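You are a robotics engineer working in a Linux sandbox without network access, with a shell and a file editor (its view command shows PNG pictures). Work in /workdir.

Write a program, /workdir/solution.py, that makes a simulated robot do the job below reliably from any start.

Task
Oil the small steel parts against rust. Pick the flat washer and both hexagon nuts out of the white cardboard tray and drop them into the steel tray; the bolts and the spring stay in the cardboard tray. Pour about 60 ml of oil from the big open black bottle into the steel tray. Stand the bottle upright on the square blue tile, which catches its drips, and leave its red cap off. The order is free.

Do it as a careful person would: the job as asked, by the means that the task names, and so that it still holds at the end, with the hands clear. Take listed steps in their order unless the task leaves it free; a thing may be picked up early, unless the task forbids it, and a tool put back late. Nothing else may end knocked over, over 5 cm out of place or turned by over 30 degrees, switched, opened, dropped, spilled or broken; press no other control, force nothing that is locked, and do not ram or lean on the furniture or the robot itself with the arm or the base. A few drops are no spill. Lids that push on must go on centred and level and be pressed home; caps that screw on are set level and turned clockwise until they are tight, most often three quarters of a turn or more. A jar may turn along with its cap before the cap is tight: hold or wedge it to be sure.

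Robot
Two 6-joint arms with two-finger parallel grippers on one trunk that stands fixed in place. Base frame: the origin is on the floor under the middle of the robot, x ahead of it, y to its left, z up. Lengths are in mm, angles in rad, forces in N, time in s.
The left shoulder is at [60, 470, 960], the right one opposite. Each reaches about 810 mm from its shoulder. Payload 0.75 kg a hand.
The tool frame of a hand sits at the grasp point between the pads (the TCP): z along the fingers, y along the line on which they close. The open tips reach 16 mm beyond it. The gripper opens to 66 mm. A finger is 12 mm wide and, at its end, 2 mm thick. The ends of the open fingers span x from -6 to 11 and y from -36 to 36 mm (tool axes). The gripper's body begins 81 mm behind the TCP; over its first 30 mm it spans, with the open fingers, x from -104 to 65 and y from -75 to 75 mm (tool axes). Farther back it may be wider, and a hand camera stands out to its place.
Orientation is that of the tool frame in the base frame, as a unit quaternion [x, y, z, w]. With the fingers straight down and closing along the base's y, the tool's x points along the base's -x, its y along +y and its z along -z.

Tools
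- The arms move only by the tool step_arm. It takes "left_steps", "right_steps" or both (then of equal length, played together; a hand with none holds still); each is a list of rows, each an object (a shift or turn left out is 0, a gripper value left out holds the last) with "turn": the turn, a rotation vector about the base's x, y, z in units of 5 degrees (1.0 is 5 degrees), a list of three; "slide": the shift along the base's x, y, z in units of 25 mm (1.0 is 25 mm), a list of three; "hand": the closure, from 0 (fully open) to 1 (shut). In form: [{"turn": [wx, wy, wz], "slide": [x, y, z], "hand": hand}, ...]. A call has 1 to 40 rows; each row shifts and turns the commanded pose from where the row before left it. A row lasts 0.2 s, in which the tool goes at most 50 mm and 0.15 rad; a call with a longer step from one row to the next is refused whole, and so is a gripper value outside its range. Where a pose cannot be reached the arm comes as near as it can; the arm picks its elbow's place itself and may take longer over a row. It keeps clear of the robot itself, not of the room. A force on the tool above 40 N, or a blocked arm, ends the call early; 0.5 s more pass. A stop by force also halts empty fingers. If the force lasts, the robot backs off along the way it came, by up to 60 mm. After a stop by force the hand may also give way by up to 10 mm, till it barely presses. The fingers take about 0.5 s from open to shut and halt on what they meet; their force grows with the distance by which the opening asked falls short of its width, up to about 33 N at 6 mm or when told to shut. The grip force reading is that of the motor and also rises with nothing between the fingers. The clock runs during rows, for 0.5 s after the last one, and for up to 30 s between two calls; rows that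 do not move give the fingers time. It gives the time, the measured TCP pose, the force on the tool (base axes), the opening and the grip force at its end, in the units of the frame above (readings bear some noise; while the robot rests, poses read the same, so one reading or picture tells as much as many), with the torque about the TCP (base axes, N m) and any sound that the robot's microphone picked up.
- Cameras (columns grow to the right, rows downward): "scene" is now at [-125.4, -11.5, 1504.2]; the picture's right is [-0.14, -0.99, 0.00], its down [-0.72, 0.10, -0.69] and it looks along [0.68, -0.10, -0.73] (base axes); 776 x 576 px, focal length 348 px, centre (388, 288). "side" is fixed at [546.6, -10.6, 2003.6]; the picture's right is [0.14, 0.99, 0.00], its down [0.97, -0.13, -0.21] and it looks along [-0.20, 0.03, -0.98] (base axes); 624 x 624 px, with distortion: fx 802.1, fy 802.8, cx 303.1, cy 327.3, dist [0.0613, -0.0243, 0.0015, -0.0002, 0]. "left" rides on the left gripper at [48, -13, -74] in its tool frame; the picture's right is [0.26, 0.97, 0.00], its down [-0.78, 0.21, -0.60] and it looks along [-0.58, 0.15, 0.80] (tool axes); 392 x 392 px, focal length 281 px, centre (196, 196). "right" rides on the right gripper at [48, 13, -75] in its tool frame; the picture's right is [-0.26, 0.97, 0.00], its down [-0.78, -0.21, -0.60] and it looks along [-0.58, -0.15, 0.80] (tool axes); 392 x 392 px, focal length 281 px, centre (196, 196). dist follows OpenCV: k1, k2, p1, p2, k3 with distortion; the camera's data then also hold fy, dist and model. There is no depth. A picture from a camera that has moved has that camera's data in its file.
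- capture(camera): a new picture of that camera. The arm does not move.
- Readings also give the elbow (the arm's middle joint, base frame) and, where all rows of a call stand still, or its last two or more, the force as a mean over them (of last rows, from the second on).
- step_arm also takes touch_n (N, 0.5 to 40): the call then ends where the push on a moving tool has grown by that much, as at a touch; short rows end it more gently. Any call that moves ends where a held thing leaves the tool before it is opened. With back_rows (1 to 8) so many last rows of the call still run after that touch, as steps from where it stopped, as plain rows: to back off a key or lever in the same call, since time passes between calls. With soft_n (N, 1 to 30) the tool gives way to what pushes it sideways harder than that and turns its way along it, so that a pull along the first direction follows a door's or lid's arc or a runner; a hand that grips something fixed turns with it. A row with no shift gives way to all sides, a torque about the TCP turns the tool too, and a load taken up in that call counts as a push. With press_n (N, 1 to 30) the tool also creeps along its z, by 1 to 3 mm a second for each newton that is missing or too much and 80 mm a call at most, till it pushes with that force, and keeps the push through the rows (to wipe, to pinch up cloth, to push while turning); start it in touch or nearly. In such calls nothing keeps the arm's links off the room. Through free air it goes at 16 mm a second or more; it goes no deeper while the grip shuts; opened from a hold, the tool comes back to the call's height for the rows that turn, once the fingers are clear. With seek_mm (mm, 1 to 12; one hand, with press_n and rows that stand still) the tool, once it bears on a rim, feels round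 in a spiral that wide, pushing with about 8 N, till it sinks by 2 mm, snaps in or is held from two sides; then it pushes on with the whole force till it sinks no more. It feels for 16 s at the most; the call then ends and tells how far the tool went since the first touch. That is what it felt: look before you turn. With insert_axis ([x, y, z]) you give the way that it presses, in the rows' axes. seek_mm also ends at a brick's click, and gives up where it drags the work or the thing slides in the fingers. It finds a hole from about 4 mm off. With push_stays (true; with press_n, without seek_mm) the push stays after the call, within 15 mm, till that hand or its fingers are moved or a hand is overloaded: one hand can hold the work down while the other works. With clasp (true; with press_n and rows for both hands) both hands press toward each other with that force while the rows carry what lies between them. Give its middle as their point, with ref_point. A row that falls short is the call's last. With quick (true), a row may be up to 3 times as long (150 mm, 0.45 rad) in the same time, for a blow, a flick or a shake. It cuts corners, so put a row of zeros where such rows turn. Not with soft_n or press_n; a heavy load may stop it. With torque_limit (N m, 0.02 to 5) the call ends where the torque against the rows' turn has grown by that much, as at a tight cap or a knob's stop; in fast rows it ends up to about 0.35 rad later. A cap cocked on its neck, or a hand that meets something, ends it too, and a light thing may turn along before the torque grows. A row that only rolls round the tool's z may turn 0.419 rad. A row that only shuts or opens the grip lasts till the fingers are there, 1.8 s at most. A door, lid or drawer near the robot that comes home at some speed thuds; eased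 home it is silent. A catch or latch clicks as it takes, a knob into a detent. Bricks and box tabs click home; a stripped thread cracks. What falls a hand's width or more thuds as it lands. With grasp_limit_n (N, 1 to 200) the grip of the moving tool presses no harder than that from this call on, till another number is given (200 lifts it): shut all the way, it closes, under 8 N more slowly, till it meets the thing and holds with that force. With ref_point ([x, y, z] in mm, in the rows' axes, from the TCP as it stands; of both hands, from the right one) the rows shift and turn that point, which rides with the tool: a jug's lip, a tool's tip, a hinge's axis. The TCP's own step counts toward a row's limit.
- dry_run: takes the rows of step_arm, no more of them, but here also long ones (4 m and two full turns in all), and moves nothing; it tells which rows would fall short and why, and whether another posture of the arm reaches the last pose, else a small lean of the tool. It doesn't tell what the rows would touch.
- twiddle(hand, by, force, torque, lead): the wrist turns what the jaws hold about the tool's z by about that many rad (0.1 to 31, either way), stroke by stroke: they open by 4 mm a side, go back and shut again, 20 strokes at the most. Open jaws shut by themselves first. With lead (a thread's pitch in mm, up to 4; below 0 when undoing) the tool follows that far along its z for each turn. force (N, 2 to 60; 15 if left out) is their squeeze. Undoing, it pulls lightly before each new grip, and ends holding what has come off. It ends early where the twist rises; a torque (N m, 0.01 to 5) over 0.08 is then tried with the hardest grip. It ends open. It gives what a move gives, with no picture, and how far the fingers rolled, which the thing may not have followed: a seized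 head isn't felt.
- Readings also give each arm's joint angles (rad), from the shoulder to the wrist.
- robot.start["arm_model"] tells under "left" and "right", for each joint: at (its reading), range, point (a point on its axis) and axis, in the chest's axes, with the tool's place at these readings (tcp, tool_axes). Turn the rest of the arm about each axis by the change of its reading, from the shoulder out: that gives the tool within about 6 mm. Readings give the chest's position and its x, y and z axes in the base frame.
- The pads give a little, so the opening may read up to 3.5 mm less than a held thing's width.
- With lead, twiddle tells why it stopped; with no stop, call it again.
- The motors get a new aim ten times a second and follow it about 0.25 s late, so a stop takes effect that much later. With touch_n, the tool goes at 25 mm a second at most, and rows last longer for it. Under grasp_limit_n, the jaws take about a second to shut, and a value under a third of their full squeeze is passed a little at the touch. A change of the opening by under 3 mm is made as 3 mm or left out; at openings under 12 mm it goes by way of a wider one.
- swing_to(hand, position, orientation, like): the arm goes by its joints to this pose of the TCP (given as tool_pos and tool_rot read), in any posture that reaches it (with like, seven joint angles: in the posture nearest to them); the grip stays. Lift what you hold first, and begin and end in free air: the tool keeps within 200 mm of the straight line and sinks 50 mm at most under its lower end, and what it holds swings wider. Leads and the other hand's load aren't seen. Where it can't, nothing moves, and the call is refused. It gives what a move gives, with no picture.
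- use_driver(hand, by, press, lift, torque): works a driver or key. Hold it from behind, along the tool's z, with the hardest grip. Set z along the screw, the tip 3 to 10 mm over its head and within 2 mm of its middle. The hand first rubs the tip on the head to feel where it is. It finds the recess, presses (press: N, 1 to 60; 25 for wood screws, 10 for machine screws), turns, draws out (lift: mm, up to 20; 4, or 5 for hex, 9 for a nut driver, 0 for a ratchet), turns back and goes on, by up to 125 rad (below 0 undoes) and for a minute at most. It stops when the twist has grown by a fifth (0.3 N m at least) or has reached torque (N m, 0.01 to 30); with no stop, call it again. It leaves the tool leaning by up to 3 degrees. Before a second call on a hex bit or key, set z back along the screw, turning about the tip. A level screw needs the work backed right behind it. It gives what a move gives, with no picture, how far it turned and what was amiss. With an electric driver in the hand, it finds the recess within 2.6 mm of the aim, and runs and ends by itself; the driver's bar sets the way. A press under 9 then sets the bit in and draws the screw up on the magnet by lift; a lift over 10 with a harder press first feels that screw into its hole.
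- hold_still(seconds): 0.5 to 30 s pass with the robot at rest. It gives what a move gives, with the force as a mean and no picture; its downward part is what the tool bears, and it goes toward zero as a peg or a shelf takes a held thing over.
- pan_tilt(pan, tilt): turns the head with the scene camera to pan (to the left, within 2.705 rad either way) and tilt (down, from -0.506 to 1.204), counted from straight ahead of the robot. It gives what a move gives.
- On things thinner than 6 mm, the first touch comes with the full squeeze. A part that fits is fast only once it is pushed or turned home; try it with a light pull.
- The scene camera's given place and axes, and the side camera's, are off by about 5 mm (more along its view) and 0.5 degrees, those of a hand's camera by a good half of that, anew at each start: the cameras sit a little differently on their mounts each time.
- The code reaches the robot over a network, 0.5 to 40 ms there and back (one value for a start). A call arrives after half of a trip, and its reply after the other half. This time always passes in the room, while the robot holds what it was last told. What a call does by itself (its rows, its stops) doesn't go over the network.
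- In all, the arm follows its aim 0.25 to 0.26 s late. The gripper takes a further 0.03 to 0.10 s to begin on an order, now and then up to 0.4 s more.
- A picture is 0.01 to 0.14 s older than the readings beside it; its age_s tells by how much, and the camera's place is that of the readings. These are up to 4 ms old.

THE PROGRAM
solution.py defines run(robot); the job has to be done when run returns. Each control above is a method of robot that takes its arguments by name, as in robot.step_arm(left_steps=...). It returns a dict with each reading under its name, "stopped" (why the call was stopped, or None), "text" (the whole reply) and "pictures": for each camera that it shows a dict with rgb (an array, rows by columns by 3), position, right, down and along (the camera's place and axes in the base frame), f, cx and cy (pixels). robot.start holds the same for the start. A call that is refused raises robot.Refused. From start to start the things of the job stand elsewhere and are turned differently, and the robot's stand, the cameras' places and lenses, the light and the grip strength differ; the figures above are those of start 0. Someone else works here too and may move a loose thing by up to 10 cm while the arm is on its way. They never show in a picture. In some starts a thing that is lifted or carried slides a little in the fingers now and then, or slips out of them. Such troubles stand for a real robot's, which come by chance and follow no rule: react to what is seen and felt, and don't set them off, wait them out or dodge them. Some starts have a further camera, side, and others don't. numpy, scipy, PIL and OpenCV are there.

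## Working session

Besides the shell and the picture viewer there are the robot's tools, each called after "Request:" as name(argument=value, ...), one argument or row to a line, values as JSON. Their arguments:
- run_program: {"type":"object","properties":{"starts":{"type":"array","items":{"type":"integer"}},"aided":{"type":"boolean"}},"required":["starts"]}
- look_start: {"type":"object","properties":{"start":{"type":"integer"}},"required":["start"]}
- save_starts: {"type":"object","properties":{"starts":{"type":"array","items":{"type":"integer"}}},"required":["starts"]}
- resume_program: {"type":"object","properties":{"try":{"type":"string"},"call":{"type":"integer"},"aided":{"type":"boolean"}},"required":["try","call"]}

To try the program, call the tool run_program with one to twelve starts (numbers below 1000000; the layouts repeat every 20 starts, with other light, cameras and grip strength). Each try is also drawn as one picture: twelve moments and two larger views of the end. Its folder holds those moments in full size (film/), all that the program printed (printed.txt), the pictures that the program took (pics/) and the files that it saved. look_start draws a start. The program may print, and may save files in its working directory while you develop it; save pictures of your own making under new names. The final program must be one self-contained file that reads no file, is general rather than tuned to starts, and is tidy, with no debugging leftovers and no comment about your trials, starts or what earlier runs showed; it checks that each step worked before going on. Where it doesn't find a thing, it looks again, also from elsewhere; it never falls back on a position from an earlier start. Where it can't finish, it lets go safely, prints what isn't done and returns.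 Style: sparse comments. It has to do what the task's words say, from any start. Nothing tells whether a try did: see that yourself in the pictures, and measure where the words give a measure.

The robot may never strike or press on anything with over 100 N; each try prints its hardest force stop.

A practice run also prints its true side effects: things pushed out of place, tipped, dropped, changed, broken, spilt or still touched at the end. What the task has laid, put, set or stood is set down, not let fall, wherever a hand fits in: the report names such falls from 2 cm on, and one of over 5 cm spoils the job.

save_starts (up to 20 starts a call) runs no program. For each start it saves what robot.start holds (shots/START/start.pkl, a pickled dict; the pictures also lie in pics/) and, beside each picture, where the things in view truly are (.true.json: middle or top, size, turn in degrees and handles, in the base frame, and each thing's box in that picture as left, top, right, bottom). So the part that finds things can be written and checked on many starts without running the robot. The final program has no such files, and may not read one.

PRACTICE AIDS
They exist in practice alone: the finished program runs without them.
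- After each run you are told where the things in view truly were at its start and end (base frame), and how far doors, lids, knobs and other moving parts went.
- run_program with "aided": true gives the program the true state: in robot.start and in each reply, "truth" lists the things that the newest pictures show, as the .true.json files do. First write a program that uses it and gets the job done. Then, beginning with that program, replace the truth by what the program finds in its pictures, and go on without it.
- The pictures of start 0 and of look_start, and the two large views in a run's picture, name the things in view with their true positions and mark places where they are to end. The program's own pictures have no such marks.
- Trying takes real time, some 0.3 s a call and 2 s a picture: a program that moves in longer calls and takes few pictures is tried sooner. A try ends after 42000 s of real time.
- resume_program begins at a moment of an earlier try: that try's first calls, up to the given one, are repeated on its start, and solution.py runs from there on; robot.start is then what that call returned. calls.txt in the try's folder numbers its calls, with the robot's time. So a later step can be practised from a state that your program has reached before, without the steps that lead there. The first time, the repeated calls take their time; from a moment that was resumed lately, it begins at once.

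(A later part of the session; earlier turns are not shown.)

```bash
cd /workdir; ls; ls runs | tail -5; cat src/a_head.py src/b_arm.py
```

```text
dev
pics
runs
shots
solution.py
src
start0
summ.py
v
012_start0
012_start3
013_start0
013_start3
014_start0
"""Oil the small steel parts: nuts and washer into the steel tray, 60 ml of oil over them, bottle onto the tile."""
import itertools

import cv2
import numpy as np
from scipy.ndimage import gaussian_filter1d, map_coordinates
from scipy.optimize import least_squares
from scipy.spatial import ConvexHull
from scipy.spatial.transform import Rotation

BENCH = 910.0
UP = np.array([0.0, 0.0, 1.0])
JOINTS = [0, 1, 3, 4, 5, 6]


class Trouble(Exception):
    pass


def unit(v):
    v = np.asarray(v, float)
    return v / (np.linalg.norm(v, axis=-1, keepdims=True) + 1e-12)


def turn(v):
    a = np.sqrt(v[0] ** 2 + v[1] ** 2 + v[2] ** 2)
    if a < 1e-12:
        return np.eye(3)
    k = np.array([[0, -v[2], v[1]], [v[2], 0, -v[0]], [-v[1], v[0], 0]]) / a
    return np.eye(3) + np.sin(a) * k + (1 - np.cos(a)) * k @ k


def rotvec(R):
    return Rotation.from_matrix(R).as_rotvec()


def yawed(a):
    return turn([0, 0, a])


def heading(a):
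    return np.array([np.cos(a), np.sin(a), 0.0])


def frame(z, x_hint):
    z = unit(z)
    x = unit(x_hint - z * (np.asarray(x_hint) @ z))
    return np.column_stack([x, np.cross(z, x), z])


def wrap(a, period=2 * np.pi):
    return (a + period / 2) % period - period / 2


# ---------------------------------------------------------------- arms

class Arm:
    """One arm. `q` are the motor readings; `pose` gives where the fingers truly are, by the calibration `cal`."""

    def __init__(self, robot, name):
        self.robot, self.name = robot, name
        start = robot.start
        model = start["arm_model"][name]
        axes, origin = np.array(start["chest axes"], float).T, np.array(start["chest position"], float)
        self.at = np.array(model["at"])[JOINTS]
        self.range = np.array(model["range"])[JOINTS]
        self.points = np.array(model["point"])[JOINTS] @ axes.T + origin
        self.axes = unit(np.array(model["axis"])[JOINTS] @ axes.T)
        self.tcp = axes @ np.array(model["tcp"]) + origin
        self.tool = Rotation.from_matrix(axes @ np.array(model["tool_axes"]).T).as_matrix()
        self.shoulder = self.points[1]
        picture = start["pictures"][name]
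        self.mount = self.tool.T @ (np.array(picture["position"]) - self.tcp)
        self.mount_axes = picture_axes(picture) @ self.tool
        self.cal = np.zeros(12)           # joint offsets, then shift and turn of the hand
        self.load = 0.0
        self.q = self.at.copy()
        self.read(start)
        self.side = np.zeros(6)           # where each joint stands in its friction band
        self.bias = np.array([0, -0.012, -0.006, 0, 0, 0])
        self.aim = self.q + self.bias
        self.goal = self.q.copy()

    def chain(self, q):
        R, t, points, axes = np.eye(3), np.zeros(3), [], []
        for p, a, d in zip(self.points, self.axes, q - self.at):
            points.append(R @ p + t)
            axes.append(R @ a)
            Q = turn(a * d)
            t, R = t + R @ (p - Q @ p), R @ Q
        return R @ self.tcp + t, R @ self.tool, np.array(points), np.array(axes)

    def solve(self, p, R, q):
        for _ in range(40):
            p0, R0, points, axes = self.chain(q)
            error = np.r_[p - p0, 200 * rotvec(R @ R0.T)]
            if np.abs(error).max() < 0.01:
                break
            J = np.vstack([np.cross(axes, p0 - points).T, 200 * axes.T])
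            step = np.linalg.solve(J.T @ J + 4 * np.eye(6), J.T @ error)
            q = np.clip(q + step / max(1, np.abs(step).max() / 0.4), self.range[:, 0], self.range[:, 1])
        return q, np.abs(error).max()

    def pose(self, q=None):
        p, R = self.chain((self.q if q is None else q) + self.cal[:6])[:2]
        return p + R @ self.cal[6:9], R @ turn(self.cal[9:])

    def camera(self, q):
        p, R = self.pose(q)
        return p + R @ self.mount, self.mount_axes @ R.T

    def joints_for(self, p, R, seed=None):
        seed = self.goal if seed is None else seed
        R = R @ turn(-self.cal[9:])
        q, error = self.solve(p - R @ self.cal[6:9], R, seed + self.cal[:6])
        q = q - self.cal[:6]
        inside = (q > self.range[:, 0] + 0.04).all() and (q < self.range[:, 1] - 0.04).all()
        return q if error < 0.3 and inside and q[2] > 0.33 else None

    def looking(self, eye, target, facing):
        """The pose with the camera at eye and the target above the fingers in its picture; the tool's x points to facing."""
        sight = unit(self.mount_axes[2] + [0.17, 0, 0.1])
        R = frame(np.subtract(target, eye), heading(facing)) @ frame(sight, [1, 0, 0]).T
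        return eye - R @ self.mount, R

    def read(self, reply):
        n = self.name
        p, R = np.array(reply[n + "_tool_pos"], float), Rotation.from_quat(reply[n + "_tool_rot"]).as_matrix()
        self.q = self.solve(p, R, np.array(reply[n + "_joint angles"])[JOINTS])[0]
        self.width = reply[n + "_gripper_width"]
        self.reply = reply

    def band(self, q):
        p, _, points, _ = self.chain(q)
        reach = np.linalg.norm((points[4] - self.shoulder)[:2])
        extra = self.load * np.linalg.norm((p - self.shoulder)[:2]) / 1000
        return np.array([3, 5 + reach / 38 + 1.4 * extra, 8 + 1.2 * extra, 5 + 0.5 * extra, 4.5 + 0.5 * extra, 3]) / 1000

    def play(self, path, hand=None, rest=0, **options):
        """Runs through the joint positions in `path`, one a row, leading each joint by its friction."""
        last, before, side = self.q, self.q, self.side.copy()
        rows, aim = [], self.aim
        for q in path:
            moving = np.abs(q - last) > 0.0012
            side = np.where(moving, np.sign(q - last), side)
            last = np.where(moving, q, last)
            aim, old = last + self.bias + side * self.band(q), aim
            rows += self.rows(old, aim)
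        if not rows:
            rows = [{}]
        if hand is not None:
            rows[0]["hand"] = float(np.clip(1 - hand / 66, 0, 1))
        rows += [{} for _ in range(rest)]
        for i in range(0, len(rows), 40):
            self.read(self.robot.step_arm(**{self.name + "_steps": rows[i:i + 40]}, **options))
            if self.reply["stopped"]:
                self.aim, self.goal, self.side = self.q + self.bias, self.q.copy(), np.zeros(6)
                return False
        band = self.band(self.q)
        moved = (np.abs(self.q - before) > 0.002) & (np.abs(last - before) > 0.002)
        stand = (aim - self.q - self.bias) / band
        self.side = np.where(moved, side, np.clip(stand, -1, 1))
        self.bias = aim - self.q - self.side * band
        self.aim = aim
        if len(path):
            self.goal = path[-1]
        return True

    def follow(self, path, hand=None, rest=0):
        """A move through free air, where nothing should stop the arm."""
        if not self.play(path, hand, rest):
            raise Trouble(f"the {self.name} arm was stopped: {self.reply['stopped']}")

    def rows(self, q0, q1):
        (p0, R0), (p1, R1) = self.chain(q0)[:2], self.chain(q1)[:2]
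        slide, spin = p1 - p0, rotvec(R1 @ R0.T)
        n = int(max(np.linalg.norm(slide) / 48, np.linalg.norm(spin) / 0.145)) + 1
        return [{"slide": (slide / 25 / n).tolist(), "turn": (np.degrees(spin) / 5 / n).tolist()} for _ in range(n)]

    def line(self, p, R, step=25, q=None):
        q = self.goal if q is None else q
        p0, R0 = self.pose(q)
        spin = rotvec(R @ R0.T)
        n = int(max(np.linalg.norm(p - p0), 250 * np.linalg.norm(spin)) / step) + 1
        path = []
        for t in np.arange(1, n + 1) / n:
            q = self.joints_for(p0 + t * (p - p0), turn(t * spin) @ R0, q)
            if q is None:
                raise Trouble(f"the {self.name} arm cannot reach {np.round(p)}")
            path.append(q)
        return path

    def swing(self, q1, q=None, step=28):
        q = self.goal if q is None else q
        n = int(np.abs((q1 - q) * [600, 550, 450, 280, 280, 240]).max() / step) + 1
        return [q + t * (q1 - q) for t in np.arange(1, n + 1) / n]

    def settle(self, within=0.7, tries=4):
        for _ in range(tries):
            (p0, R0), (p1, R1) = self.pose(), self.pose(self.goal)
            if np.linalg.norm(p1 - p0) < within and np.linalg.norm(rotvec(R1 @ R0.T)) < within / 100:
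                break
            self.play([self.goal], rest=1)

    def grip(self, opening, **options):
        self.play([], hand=opening, rest=2, **options)
        return self.width


def picture_axes(picture):
    return Rotation.from_matrix(np.array([picture["right"], picture["down"], picture["along"]], float)).as_matrix()
```

```bash
cd /workdir; cat src/c_see.py
```

```text
# ---------------------------------------------------------------- seeing

TIP = np.array([3.6, 0.0, 16.0])          # middle of the fingertips' ends in the tool frame


def finger(depth, opening, side):
    """The four edges of a finger at these distances from its end: 4 x n x 3, tool frame."""
    d = np.asarray(depth, float)
    front, back, z = 8.7 + 0.204 * d, -1.4 - 0.317 * d, TIP[2] - d
    inner, outer = opening / 2 + 0.078 * d, opening / 2 + np.minimum(1.55 + 0.368 * d, 24)
    edges = [(front + 0.015 * d, outer), (front, inner), (back, inner), (back, outer)]
    return np.array([np.column_stack([x, side * y, z]) for x, y in edges])


class View:
    """A picture with the place of its camera: that of an arm at its readings, or the head's with its mount error."""

    def __init__(self, picture, arm=None, error=None):
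        self.rgb = np.asarray(picture["rgb"], np.float32)
        self.f, self.centre = picture["f"], np.array([picture["cx"], picture["cy"]]) - 0.5
        self.arm, self.error, self.nudge = arm, error, np.zeros(6)
        self.size = np.array(self.rgb.shape[1::-1])
        if arm:
            self.q, self.opening = arm.q.copy(), arm.width
        else:
            self.given = np.array(picture["position"], float), picture_axes(picture)
        self.free = self.unhidden()
        self.update()

    def update(self):
        eye, axes = self.arm.camera(self.q) if self.arm else self.given
        shift = self.nudge if self.arm else self.nudge + self.error
        self.eye, self.axes = eye + shift[:3] @ axes, turn(shift[3:]) @ axes

    def pixels(self, points):
        q = (points - self.eye) @ self.axes.T
        return np.where(q[..., 2:] > 5, q[..., :2] / np.maximum(q[..., 2:], 5) * self.f + self.centre, -1e4)

    def ground(self, uv, z):
        rays = np.concatenate([(uv - self.centre) / self.f, np.ones_like(uv[..., :1])], -1) @ self.axes
        return self.eye + rays * (z - self.eye[2]) / np.minimum(rays[..., 2:], -1e-3)

    def unhidden(self):
        """Mask of the picture without its border and the fingers."""
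        mask = np.zeros(self.rgb.shape[:2], np.uint8)
        mask[3:-3, 3:-3] = 1
        for side in (-1, 1) if self.arm else ():
            q = (finger(np.arange(0, 90, 5), self.opening, side).reshape(-1, 3) - self.arm.mount) @ self.arm.mount_axes.T
            q = q[q[:, 2] > 4]
            hull = cv2.convexHull(np.int32(q[:, :2] / q[:, 2:] * self.f + self.centre))
            cv2.fillConvexPoly(mask, hull, 0)
            cv2.polylines(mask, [hull], True, 0, 12)
        return mask

    def shade(self, kind):
        r, g, b = np.moveaxis(self.rgb, 2, 0)
        if kind == "blue":
            return 1.5 * np.maximum(b - r, 0) / (b + 30)
        grey = np.log((r + g + b) / 3 + 12)
        return grey if kind == "light" else -grey


def sample(image, uv, outside=0):
    return map_coordinates(image, [uv[..., 1], uv[..., 0]], order=1, cval=outside, output=np.float32)


def rounded(a, b, r, z, n=4):
    angles = [(k + np.arange(n + 1) / max(n, 1)) * np.pi / 2 for k in range(4)]
    signs = [(1, 1), (-1, 1), (-1, -1), (1, -1)]
    return np.array([[i * (a - r) + r * np.cos(t), j * (b - r) + r * np.sin(t), z]
                     for ts, (i, j) in zip(angles, signs) for t in ts])


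def block(a, b, low, high):
    return np.vstack([rounded(a, b, 0, low, 0), rounded(a, b, 0, high, 0)])


class Thing:
    """A thing made of convex parts; `place` is its x, y and yaw, `foot` the height of its frame."""

    def __init__(self, name, parts, shade, period, foot=BENCH):
        self.name, self.parts, self.shade, self.period, self.foot = name, parts, shade, period, foot
        self.faces = [np.unique(ConvexHull(part).equations.round(4), axis=0) for part in parts]
        self.place = np.zeros(3)

    @property
    def at(self):
        return np.array([self.place[0], self.place[1], self.foot])

    def world(self, points):
        return np.asarray(points, float) @ yawed(self.place[2]).T + self.at

    def own(self, points):
        return (points - self.at) @ yawed(self.place[2])

    def covers(self, eye, points, part, reach=1.0):
        """Whether the sight lines to the points (own frame) cross that part."""
        normal, offset = self.faces[part][:, :3], self.faces[part][:, 3] - 2.5
        start, slope = normal @ eye + offset, (points - eye) @ normal.T
        t = -start / np.where(np.abs(slope) < 1e-9, 1e-9, slope)
        return np.where(slope < 0, t, 0).max(1) < np.minimum(np.where(slope >= 0, t, 9).min(1), reach)

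    def outline(self, eye, count):
        """Points of the outline seen from eye (own frame), with the outward directions there."""
        eye, rings = self.own(eye), []
        for part in self.parts:
            q = (part - eye) @ frame(part.mean(0) - eye, [0.3, 0.9, 0.2])
            flat = np.float32(q[:, :2] / np.maximum(q[:, 2:], 1))
            order = cv2.convexHull(flat, returnPoints=False)[:, 0]
            order = np.r_[order, order[0]]
            rings.append((part[order], np.r_[0, np.linalg.norm(np.diff(flat[order], axis=0), axis=1).cumsum()]))
        step, found = sum(ring[1][-1] for ring in rings) / count, []
        for k, (ring, length) in enumerate(rings):
            s = np.arange(step / 2, length[-1], step)
            i = np.searchsorted(length, s) - 1
            edge = ring[i + 1] - ring[i]
            points = ring[i] + edge * ((s - length[i]) / (length[i + 1] - length[i]))[:, None]
            out = unit(np.cross(edge, points - eye))
            out *= np.sign(((points - self.parts[k].mean(0)) * out).sum(1))[:, None]
            keep = np.ones(len(s), bool)
            for other in set(range(len(rings))) - {k}:
                keep &= ~self.covers(eye, points, other, 9)
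            found.append((points[keep], out[keep]))
        return [np.vstack(a) for a in zip(*found)]

    def marks(self, view, others=(), count=160):
        """The outline's visible points (own frame), their pixels and the outward directions in the picture."""
        points, out = self.outline(view.eye, count)
        world = self.world(points)
        uv, out = view.pixels(world), unit((out @ yawed(self.place[2]).T @ view.axes.T)[:, :2])
        keep = sample(view.free, uv) > 0.9
        for other in others:
            for part in range(len(other.parts)) if other is not self else ():
                keep &= ~other.covers(other.own(view.eye), other.own(world), part)
        return points[keep], uv[keep], out[keep]

    def prepare(self, view, gap):
        return np.where(view.free, cv2.GaussianBlur(view.shade(self.shade), (0, 0), gap / 2), np.nan), None

    def contrast(self, image, uv, out, gap):
        inner, outer = sample(image, uv - gap * out, np.nan), sample(image, uv + gap * out, np.nan)
        return np.nan_to_num(0.45 * np.tanh(np.maximum(inner - outer, -0.15) / 0.45))


class Pan(Thing):
    """An open tray that shows by the bright line of its rim, which is the second half of its corners."""

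    def outline(self, eye, count):
        rim = self.parts[0][len(self.parts[0]) // 2:]
        rim = np.vstack([rim, rim[:1]])
        length = np.r_[0, np.linalg.norm(np.diff(rim, axis=0), axis=1).cumsum()]
        s = (np.arange(count) + 0.5) / count * length[-1]
        i = np.searchsorted(length, s) - 1
        points = np.column_stack([np.interp(s, length, c) for c in rim.T])
        return points, unit(np.cross(rim[i + 1] - rim[i], points - self.own(eye)))

    core = np.array([[x, y, 44] for x in np.linspace(-85, 85, 6) for y in np.linspace(-54, 54, 4)])

    def prepare(self, view, gap):
        """The lines in the picture, and what is unlike a plain grey floor."""
        grey = view.shade("light")
        fine, wide = (cv2.GaussianBlur(grey, (0, 0), s) for s in (0.7, 2))
        lines = cv2.dilate(np.clip(4 * (fine - wide), -0.05, 0.4), np.ones((2 * int(gap / 1.3) + 1,) * 2))
        rough = np.minimum(2 * np.hypot(cv2.Sobel(wide, -1, 1, 0), cv2.Sobel(wide, -1, 0, 1)) / 3, 0.3)
        colour = np.ptp(view.rgb, axis=2) / (view.rgb.max(2) + 20)
        bright = np.abs(wide - np.median(grey)) - 0.3
        return lines * view.free, (rough + np.clip(np.maximum(colour - 0.2, bright), 0, 0.4)) * view.free

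    def contrast(self, image, uv, out, gap):
        return sample(image, uv)


LIP, NECK = 209.5, 16.4


class Bottle(Thing):
    """The oil bottle: dark but for its label, with a black mouth."""

    core = np.array([[x, y, LIP] for x, y in ((0, 0), (7, 0), (-7, 0), (0, 7), (0, -7))] + [[0, 0, z] for z in (30, 60, 90)])

    def __init__(self):
        rings = [(50, 23, 12, 0), (58, 25.3, 16, 5), (58, 25.3, 16, 142.5), (53, 24.7, 15, 152.5), (27.5, 19.3, 13, 183.5), (18, 18, 17, 191)]
        body = np.vstack([rounded(*ring) for ring in rings] + [block(16, 28, 8, 140)])
        neck = np.vstack([rounded(NECK, NECK, NECK, z, 6) for z in (190, LIP)])
        super().__init__("oil bottle", [body, neck], "dark", np.pi)

    def prepare(self, view, gap):
        grey = view.rgb.mean(2)
        ratio = grey / np.median(grey)
        odd = np.where(ratio > 2.2, 0.5, np.clip((ratio - 0.25) / 0.65, 0, 1)) * 0.25 - 0.15
        return super().prepare(view, gap)[0], None if view.arm else odd

    def contrast(self, image, uv, out, gap):
        step = np.nan_to_num(sample(image, uv - gap * out, np.nan) - sample(image, uv + gap * out, np.nan))
        return np.where(step < -0.45, 0.1, 0.3 * np.tanh(np.maximum(step, -0.1) / 0.3))


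def make_things():
    tile = Thing("blue tile", [block(75, 75, 7.2, 7.8)], "blue", np.pi / 2)
    card = Thing("cardboard tray", [block(100, 55, 0, 40)], "light", np.pi)
    steel = Pan("steel tray", [np.vstack([rounded(126, 75, 6, 40), rounded(134, 84, 9, 85)])], "line", np.pi)
    return tile, card, steel, Bottle()


def search(thing, views, middle, span, step, yaws, others=()):
    """Tries the thing's outline on a grid of places, leaves it at the best and returns the contrast there."""
    line = np.arange(-span, span + 0.1, step)
    shifts = np.stack(np.meshgrid(line, line, [0]), -1).reshape(-1, 3)
    scores, counts = np.zeros((2, len(yaws), len(shifts)))
    for view in views:
        gap = max(0.6 * step * view.f / np.linalg.norm(np.r_[middle[:2], thing.foot + 50] - view.eye), 1.2)
        image, odd = thing.prepare(view, gap)
        for i, yaw in enumerate(yaws):
            thing.place[:] = middle[0], middle[1], yaw
            points, _, out = thing.marks(view, others, 72)
            scores[i] += thing.contrast(image, view.pixels(thing.world(points) + shifts[:, None]), out, gap).sum(1)
            if odd is not None:
                scores[i] -= sample(odd, view.pixels(thing.world(thing.core) + shifts[:, None])).mean(1) * len(points)
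            counts[i] += len(points)
    scores /= np.maximum(counts, 40)
    i, k = np.unravel_index(scores.argmax(), scores.shape)
    thing.place[:] = middle[0] + shifts[k, 0], middle[1] + shifts[k, 1], yaws[i]
    return scores[i, k]


def sharpen(thing, views, span, others=()):
    """Searches round the thing's place on finer and finer grids."""
    turns = thing.period / 2 if span > 20 else 0.2
    while span > 2:
        score = search(thing, views, thing.place.copy(), span, span / 4, thing.place[2] + np.linspace(-turns, turns, 11), others)
        span, turns = span / 2.5, turns / 3
    return score


def find(thing, view, others=()):
    """Searches the part of the bench where the thing can be worked on, in a picture of the head."""
    found = []
    for x in (330, 450, 570):
        for y in (-60, 60, 180, 300) if "tray" in thing.name else (-330, -210, -90, 30):
            for yaws in np.array_split(np.arange(0, thing.period, 0.11), 3):
                found.append((search(thing, [view], (x, y), 60, 6, yaws, others), *thing.place))
    best = []
    for _, *place in sorted(found, reverse=True)[:10]:
        thing.place[:] = place
        best.append((sharpen(thing, [view], 14, others), *thing.place))
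    score, *thing.place[:] = max(best)
    return score


def edges(view, thing, others, reach):
    """Measures where the outline's points truly lie in the picture, within reach pixels."""
    points, uv, out = thing.marks(view, others)
    s = np.arange(-reach - 2, reach + 2.01, 0.25)
    channel = {"blue": view.rgb[..., 2], "light": view.rgb[..., 1], "dark": -view.rgb.mean(2)}[thing.shade]
    along = out[:, ::-1] * [1, -1]
    profile = sum(map_coordinates(channel, np.moveaxis((uv + k * along)[:, None] + s[:, None] * out[:, None], 2, 0)[::-1],
                                  order=1, mode="nearest") for k in (-1.5, 0, 1.5)) / 3
    slope = -4 * gaussian_filter1d(profile, 3, axis=1, order=1)[:, 8:-8]
    k = slope.argmax(1)
    keep = (slope.max(1) > (1.5 if thing.shade == "dark" else 6)) & (k > 0) & (k < slope.shape[1] - 1)
    return view, thing, points[keep], (uv + s[k + 8, None] * out)[keep], out[keep]


def misses(measured):
    for view in {m[0] for m in measured}:
        view.update()
    return np.concatenate([((view.pixels(thing.world(points)) - uv) * out).sum(1) for view, thing, points, uv, out in measured])


def adjust(errors, unknowns, scale):
    """Robust least squares over arrays that are changed in place; unknowns are (array, expected value, spread)."""
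    expected, spread = (np.concatenate([np.broadcast_to(u[k], u[0].shape) for u in unknowns]) for k in (1, 2))
    ends = np.cumsum([len(u[0]) for u in unknowns])[:-1]

    def cost(x):
        for u, part in zip(unknowns, np.split(expected + x * spread, ends)):
            u[0][:] = part
        e = errors()
        return np.r_[np.sign(e) * scale * np.sqrt(np.log1p((e / scale) ** 2)) / 1.5, x]

    x = (np.concatenate([u[0] for u in unknowns]) - expected) / spread
    cost(least_squares(cost, x, method="lm", diff_step=1e-6, xtol=1e-4, ftol=1e-4).x)


def fit(views, things, others, unknowns, reaches):
    """Lays the things' outlines on the pictures' edges; returns the share of each outline that is met."""
    for reach in reaches:
        measured = [edges(view, thing, others, reach) for view in views for thing in things]
        adjust(lambda: misses(measured), unknowns, max(reach / 5, 0.6))
    met = np.array([(np.abs(misses([m])) < 1).sum() for m in measured])
    return (met / [max(len(thing.marks(view, others)[0]), 25) for view in views for thing in things]).reshape(len(views), -1)


def aim_view(view, things, others):
    """Finds by how much an uncalibrated hand camera is turned and shifted."""
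    line = np.radians(np.arange(-12, 12.1, 0.75))
    turns = np.stack(np.meshgrid(line, line, np.radians(np.arange(-8, 8.1, 2))), -1).reshape(-1, 3)
    axes, score = Rotation.from_rotvec(turns).as_matrix() @ view.axes, 0
    for thing in things:
        image = thing.prepare(view, 5)[0]
        points, _, out = thing.marks(view, others, 80)
        q = np.einsum("kij,nj->kni", axes, thing.world(points) - view.eye)
        score = score + thing.contrast(image, q[..., :2] / np.maximum(q[..., 2:], 1) * view.f + view.centre, out, 5).sum(1)
    view.nudge[3:] = turns[score.argmax()]
    view.update()
    fit([view], things, others, [(view.nudge, 0, [30, 30, 30, 0.2, 0.2, 0.2])], (14, 9, 5, 3))


def fit_mount(arm, views):
    """Places the hand's camera by the edges of the fingers in its pictures."""
    greys = [view.shade("light") for view in views]
    edge = np.median([np.hypot(cv2.Sobel(g, -1, 1, 0), cv2.Sobel(g, -1, 0, 1)) for g in greys], 0)
    view, t, lines = views[0], np.linspace(0.12, 0.88, 8)[:, None], []
    for side in (-1, 1):
        f = finger([0, 50, 70], view.opening, side)
        notch = np.array([[2.8, 1.5, -2.7], [10.4, 4.2, -37.7], [-13.5, 5.4, -52.7]])
        notch = (notch + [0, view.opening / 2, 0]) * [1, side, 1]
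        lines += [f[0, :2], f[1, :2], f[2, ::2], f[1:3, 0], notch[:2], notch[::2]]
    points = np.vstack([a + t * (b - a) for a, b in lines])
    along = np.repeat([unit(b - a) for a, b in lines], len(t), 0)

    def pixels(p, x):
        q = (p - arm.mount - x[..., None, :3]) @ (turn(x.reshape(-1, 6)[0, 3:]) @ arm.mount_axes).T
        return q[..., :2] / q[..., 2:] * view.f + view.centre

    line = np.arange(-9.6, 9.7, 0.6)
    grid = np.stack(np.meshgrid(line, line, line, 0, 0, 0), -1).reshape(-1, 6)
    x = grid[np.nanmean(sample(cv2.GaussianBlur(np.minimum(edge, 0.8), (0, 0), 1.5), pixels(points, grid), np.nan), 1).argmax()]
    for reach in (4, 3, 2):
        uv, s = pixels(points, x), np.arange(-reach, reach + 0.01, 0.25)
        tangent = unit(pixels(points + along, x) - uv)
        out = tangent[:, ::-1] * [1, -1]
        profile = sum(sample(edge, (uv + k * tangent)[:, None] + s[:, None] * out[:, None]) for k in range(-2, 3)) / 5
        profile = gaussian_filter1d(profile, 2.5, axis=1)
        keep, seen = profile.max(1) > 0.2, uv + s[profile.argmax(1), None] * out
        adjust(lambda: 4 * ((pixels(points, x) - seen) * out).sum(1)[keep], [(x, 0, [3, 3, 3, 0.005, 0.005, 0.005])], 2)
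    arm.mount, arm.mount_axes = arm.mount + x[:3], turn(x[3:]) @ arm.mount_axes
    for view in views:
        view.free = view.unhidden()
        view.update()


def calibrate(arms, views, head, guides, others):
    """Fits the arms' joint offsets, the head camera's error and the guides' places to all views at once."""
    unknowns = [(arm.cal, 0, [0.02, 0.015, 0.015, 0.05, 0.03, 0.05, 1.5, 1.5, 1.5, 0.003, 0.003, 0.003]) for arm in arms]
    unknowns += [(head.error, 0, [3, 3, 5, 0.007, 0.007, 0.007])] + [(g.place, g.place.copy(), [30, 30, 0.2]) for g in guides]
    measured = [edges(view, guide, others, 3) for view in views + [head] for guide in guides]
    for view in views:
        view.nudge[:] = 0
    for scale in (30, 3):
        adjust(lambda: misses(measured), unknowns, scale)
    return fit(views + [head], guides, others, unknowns, (5, 3, 2))
```

```bash
cd /workdir; cat src/d_parts.py src/f_job.py
```

```text
# ---------------------------------------------------------------- small parts

class Part:
    """A washer or nut that lies flat: its outer and inner half widths, height and number of sides."""

    def __init__(self, name, outer, inner, height, sides):
        self.name, self.outer, self.inner, self.height, self.sides = name, outer, inner, height, sides

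    def fits(self, opening):
        return -4 < opening - 2 * self.outer < 3

    def ring(self, half, yaw, count):
        """Points round the ring (as complex numbers) and the outward directions there."""
        a = (np.arange(count) + 0.5) * 2 * np.pi / count
        face = a - wrap(a, 2 * np.pi / self.sides)
        return half / np.cos(a - face) * np.exp(1j * (a + yaw)), np.exp(1j * (face + yaw))

    def stencil(self, yaw):
        stencil = np.zeros((71, 71), complex)
        for half, share in (self.outer, 0.7), (self.inner, 0.3):
            points, out = self.ring(half, yaw, 360)
            at = np.round(points * FINE + 35 + 35j)
            np.add.at(stencil, (at.imag.astype(int), at.real.astype(int)), share / 360 * out ** 2)
        return stencil


WASHER, NUT = Part("washer", 14, 5.3, 2, 360), Part("nut", 8, 4.2, 8, 6)
FINE = 2                                  # pixels a millimetre in a plan
FLOOR = 4                                 # the cardboard's thickness


def plan(view, tray, half, height):
    """The picture laid flat on a level over the tray: grid points, edge directions as doubled angles, free mask."""
    x, y = np.meshgrid(*(np.arange(-h, h, 1 / FINE) for h in half))
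    grid = tray.world(np.dstack([x, y, np.full_like(x, height)]))
    uv = view.pixels(grid)
    r, g, b = (np.log(sample(view.rgb[..., k], uv) + 15) for k in range(3))
    edge = power = 0
    for channel, blur, gain in ((r + g + b) / 3, 1.2, 1), ((r + g) / 2 - b, 1.8, 3):
        smooth = cv2.GaussianBlur(gain * channel, (0, 0), blur)
        slope = (cv2.Sobel(smooth, -1, 1, 0) + 1j * cv2.Sobel(smooth, -1, 0, 1)) / 8
        edge, power = edge + slope ** 2, power + np.abs(slope) ** 2
    free = sample(view.free, uv) > 0.9
    return grid, free * edge / (power + 0.018 ** 2), free


def spot(part, view, tray, half, floor, least=0.5):
    """All places in the tray where such a part shows, best first: score, the middle of its foot, yaw of a flat."""
    grid, edge, free = plan(view, tray, half, floor + part.height)
    yaws = np.arange(0, 2 * np.pi / part.sides - 0.01, 0.07)
    scores = []
    for yaw in yaws:
        stencil = part.stencil(yaw)
        match = cv2.filter2D(edge.real, -1, stencil.real) + cv2.filter2D(edge.imag, -1, stencil.imag)
        scores.append(match / np.maximum(cv2.filter2D(np.float32(free), -1, np.abs(stencil)), 0.7))
    best, found = cv2.GaussianBlur(np.max(scores, 0), (0, 0), 0.8), []
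    while best.max() > least:
        i, j = np.unravel_index(best.argmax(), best.shape)
        found.append((best[i, j], grid[i, j] - part.height * UP, tray.place[2] + yaws[np.argmax([s[i, j] for s in scores])]))
        cv2.circle(best, (int(j), int(i)), int(1.5 * part.outer * FINE), 0, -1)
    return found


def clutter(view, tray, part, at):
    """A function that gives the distance from points to whatever else lies in the cardboard tray."""
    grid, edge, _ = plan(view, tray, (94, 49), FLOOR + 6)
    strong = (np.abs(edge) > 0.9) & (np.linalg.norm((grid - at)[..., :2], axis=2) > part.outer + 4)
    taken = cv2.erode(cv2.dilate(np.uint8(strong), np.ones((7, 7))), np.ones((11, 11)))
    distance = cv2.distanceTransform(1 - taken, cv2.DIST_L2, 5) - cv2.distanceTransform(taken, cv2.DIST_L2, 5)
    return lambda points: sample(distance / FINE, (tray.own(points)[:, :2] + [94, 49]) * FINE, 20)


def wall_gap(tray, half, thick, top, points):
    p = tray.own(points)
    q = np.abs(p[:, :2]) - half
    outside = np.linalg.norm(np.maximum(q, 0), axis=1) + np.minimum(q.max(1), 0)
    gaps = np.column_stack([np.maximum(outside, -outside - thick), p[:, 2] - top])
    return (np.linalg.norm(np.maximum(gaps, 0), axis=1) + np.minimum(gaps.max(1), 0)).min()


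def hand_points(arm, opening):
    """Points on the fingers and on the fronts of their rail, the bracket and the camera, in the tool frame."""
    edges = np.array([finger(np.arange(0, 97, 3), opening, side) for side in (-1, 1)])
    fingers = np.array([edges, (edges + np.roll(edges, 1, 1)) / 2])
    rail = np.stack(np.meshgrid(np.linspace(-40, 40, 9), np.linspace(-75, 75, 16), -81), -1)
    bracket = np.stack(np.meshgrid(np.linspace(-104, -45, 7), np.linspace(-25, 25, 6), -88), -1)
    camera = arm.mount + np.array([[i, j, 0] for i in (-12, 0, 12) for j in (-12, 0, 12)]) @ arm.mount_axes
    return np.vstack([points.reshape(-1, 3) for points in (fingers, rail, bracket, camera)])


def pinches(arm, part, at, yaw, card, steel, free):
    """Ways to pinch the part with both fingertips on the floor, the roomiest first: TCP from the part, rotation, opening."""
    found = []
    for facing in np.radians(np.arange(60, 281, 5)):
        off_flat = wrap(facing + np.pi / 2 - yaw, 2 * np.pi / part.sides)
        width = 2 * part.outer * np.cos(np.pi / part.sides - abs(off_flat)) / np.cos(np.pi / part.sides)
        for play in 2.5, 3.5:
            points = hand_points(arm, width + 2 * play)
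            for lean, aside in itertools.product(np.radians(np.arange(-20, 21, 5)), (-2, 0, 2)):
                R = frame(-UP, heading(facing)) @ turn([0, lean, 0])
                offset = -R @ (TIP + [aside, 0, 0]) + (5 * abs(np.sin(lean)) + aside * R[2, 0]) * UP
                world = at + offset + points @ R.T
                raised = (offset + R @ (TIP + [aside, 0, 0]))[2] / part.height
                cost = (np.exp(-wall_gap(card, (100, 55), 3, 40, world) / 2)
                        + np.exp((3 - wall_gap(steel, (135, 85), 12, 86, world)) / 3)
                        + 0.8 * np.exp(-free(world[world[:, 2] < at[2] + 5]).min() / 1.5)
                        + np.exp(-play / 1.2) + 2 * raised ** 2 + 0.4 * lean ** 2 + 0.015 * abs(aside)
                        + 0.35 * np.sin(3 * off_flat) ** 2 + 0.02 * (facing - 2.8) ** 2)
                found.append((cost, offset, R, width + 2 * play))
    return sorted(found, key=lambda way: way[0])

# ---------------------------------------------------------------- the job

HOME = np.array([0.0, -0.45, 1.33, 0.0, 2.05, 0.0])
PARKED = {"left": 0.8, "right": 0.0}      # waist angles that leave the head a free view
SURE = {"blue tile": 0.2, "cardboard tray": 0.17, "steel tray": 0.06, "oil bottle": 0.2}
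# Camera places (from the thing looked at) and headings in degrees that tell an arm's joint offsets apart.
SIGHTS = {
    "left": [(-180, 90, 260, 90), (-170, -40, 230, 170), (-20, -60, 280, 240), (-50, 90, 250, 90), (-40, 60, 360, 170)],
    "right": [(-180, -150, 270, 180), (-100, -150, 230, 250), (-90, -30, 250, 300), (-150, 160, 250, 140), (-10, -20, 370, 160)],
}


class Bench:
    """The robot and what it knows of the things on the bench."""

    def __init__(self, robot):
        self.robot = robot
        self.left, self.right = Arm(robot, "left"), Arm(robot, "right")
        self.things = self.tile, self.card, self.steel, self.bottle = make_things()
        self.head_error = np.zeros(6)

    def head(self):
        return View(self.robot.capture(camera="scene")["pictures"]["scene"], error=self.head_error)

    def shot(self, arm):
        return View(self.robot.capture(camera=arm.name)["pictures"][arm.name], arm)

    def park(self, arm):
        raised = np.r_[arm.goal[0], HOME[1:]]
        arm.follow(arm.swing(raised) + arm.swing(np.r_[PARKED[arm.name], HOME[1:]], raised))

    def locate(self, things):
        """Finds the things with the head, turning it where one does not show; returns the last view."""
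        pan, tilt = self.robot.start["head pan, tilt"]
        for k, (left, down) in enumerate([(0, 0), (0.25, 0.1), (-0.25, 0.1), (0, -0.15)]):
            if k:
                self.robot.pan_tilt(pan=pan + left, tilt=min(tilt + down, 1.2))
            view = self.head()
            things = [thing for thing in things if find(thing, view) < SURE[thing.name]]
            if not things:
                return view
        raise Trouble(f"the {things[0].name} is not to be seen")

    def survey(self):
        """Finds the things, and calibrates both arms and all cameras on the tile and the cardboard tray."""
        guides = self.tile, self.card
        for _ in range(3):
            for arm in self.left, self.right:
                self.park(arm)
            self.locate(self.things)
            views = self.sights(self.right, self.tile, self.card) + self.sights(self.left, self.card, self.tile)
            head = self.head()
            met = calibrate([self.left, self.right], views, head, guides, self.things)
            say('met', met.max(1).round(2).tolist())
            if met.max(1).min() > 0.5:
                for thing in self.steel, self.bottle:
                    say(sharpen(thing, views + [head], 14, self.things))
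                return
        raise Trouble("the cameras do not agree")

    def sights(self, arm, near, far):
        views = []
        for *offset, facing in SIGHTS[arm.name]:
            q = arm.joints_for(*arm.looking(near.at + offset, 0.8 * near.at + 0.2 * far.at, np.radians(facing)), HOME)
            if q is not None:
                arm.follow(arm.swing(q), hand=66, rest=1)
                views.append(self.shot(arm))
        if len(views) < 3:
            raise Trouble(f"the {near.name} is out of reach")
        self.park(arm)
        fit_mount(arm, views)
        for view in views:
            aim_view(view, (near, far), self.things)
        return views

    def parts_in_card(self):
        """Looks into both halves of the cardboard tray; returns score, foot, yaw, kind and view of each part."""
        arm, views, found = self.left, [], []
        for along in -45, 45:
            at = self.card.at + along * heading(self.card.place[2] % np.pi)
            arm.follow(arm.line(*arm.looking(at + [-35, 0, 240], at + [-10, 0, 0], np.radians(170))), hand=66, rest=1)
            views.append(self.shot(arm))
        for part in NUT, WASHER:
            hits = [(*hit, part, view) for view in views for hit in spot(part, view, self.card, (100, 55), FLOOR)]
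            for hit in sorted(hits, key=lambda hit: -hit[0]):
                if all(np.linalg.norm(hit[1] - other[1]) > 6 for other in found):
                    found.append(hit)
        return found

    def pinch(self, at, yaw, part, view):
        """Picks the part up; returns whether it is between the fingers, which end above the trays."""
        arm = self.left
        ways = pinches(arm, part, at, yaw, self.card, self.steel, clutter(view, self.card, part, at))
        for cost, offset, R, opening in ways[:200]:
            if cost < 3 and all(arm.joints_for(at + offset - d * R[:, 2], R) is not None for d in (0, 125)):
                break
        else:
            raise Trouble(f"the fingers have no room round a {part.name}")
        say('pinch',part.name,at,round(cost,2),np.degrees(np.arctan2(R[1,0],R[0,0])).round(),R[:,2]*100,round(opening,1))

        def approach(distance, step):
            return arm.line(at + offset - distance * R[:, 2], R, step)

        arm.follow(approach(125, 25), hand=opening)
        arm.follow(approach(32, 15), rest=1)
        arm.settle()
        note(arm,'hover')
        seen = [hit[1] for hit in spot(part, self.shot(arm), self.card, (100, 55), FLOOR) if np.linalg.norm(hit[1] - at) < 5]
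        say('seen',[s-at for s in seen])
        if seen:
            at = seen[0]
            arm.play(approach(part.height + 5, 8), rest=1)
            arm.settle(0.5)
            note(arm,'near');self.shot(arm)
            for depth in 2, 4, 6:
                arm.play(approach(-depth, 3), rest=1)
                height = (arm.pose()[0] - at - offset)[2]
                note(arm,'down');say('height',round(height,1))
                if height > 1.2 - depth:
                    break
            self.shot(arm)
            if height < 3:
                arm.grip(0)
                note(arm,'grip');self.shot(arm)
            if not part.fits(arm.width):
                arm.grip(opening)
        arm.play(approach(20, 6) + arm.line(at + offset - 125 * R[:, 2], R, 20, approach(20, 6)[-1]), rest=1)
        note(arm,'lifted');self.shot(arm)
        return bool(seen) and part.fits(arm.width)

    def drop(self, part, spot_number):
        """Lets the held part go just above the steel tray's floor; returns whether it was held until then."""
        arm = self.left
        x, y = [(-80, -35), (-80, 0), (-50, -30)][spot_number % 3]
        at = self.steel.at + yawed(wrap(self.steel.place[2], np.pi)) @ [x, y, 0]
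        R = frame(0.4 * unit((at - arm.shoulder) * [1, 1, 0]) - UP, arm.pose()[1][:, 0])
        above = at - R @ TIP + 115 * UP
        arm.play(arm.line(above, R, 20))
        if part.fits(arm.width):
            arm.play(arm.line(above - 56 * UP, R, 12), rest=1)
        held = part.fits(arm.width)
        note(arm,'drop');self.shot(arm)
        arm.grip(45)
        self.shot(arm)
        arm.follow(arm.line(above, R))
        return held

    def move_parts(self):
        done = 0
        for _ in range(6):
            found = self.parts_in_card()
            say([(round(h[0],2),h[3].name,h[1]) for h in found])
            if not found:
                break
            _, at, yaw, part, view = found[0]
            if self.pinch(at, yaw, part, view):
                done += self.drop(part, done)
        say('done',done)
```

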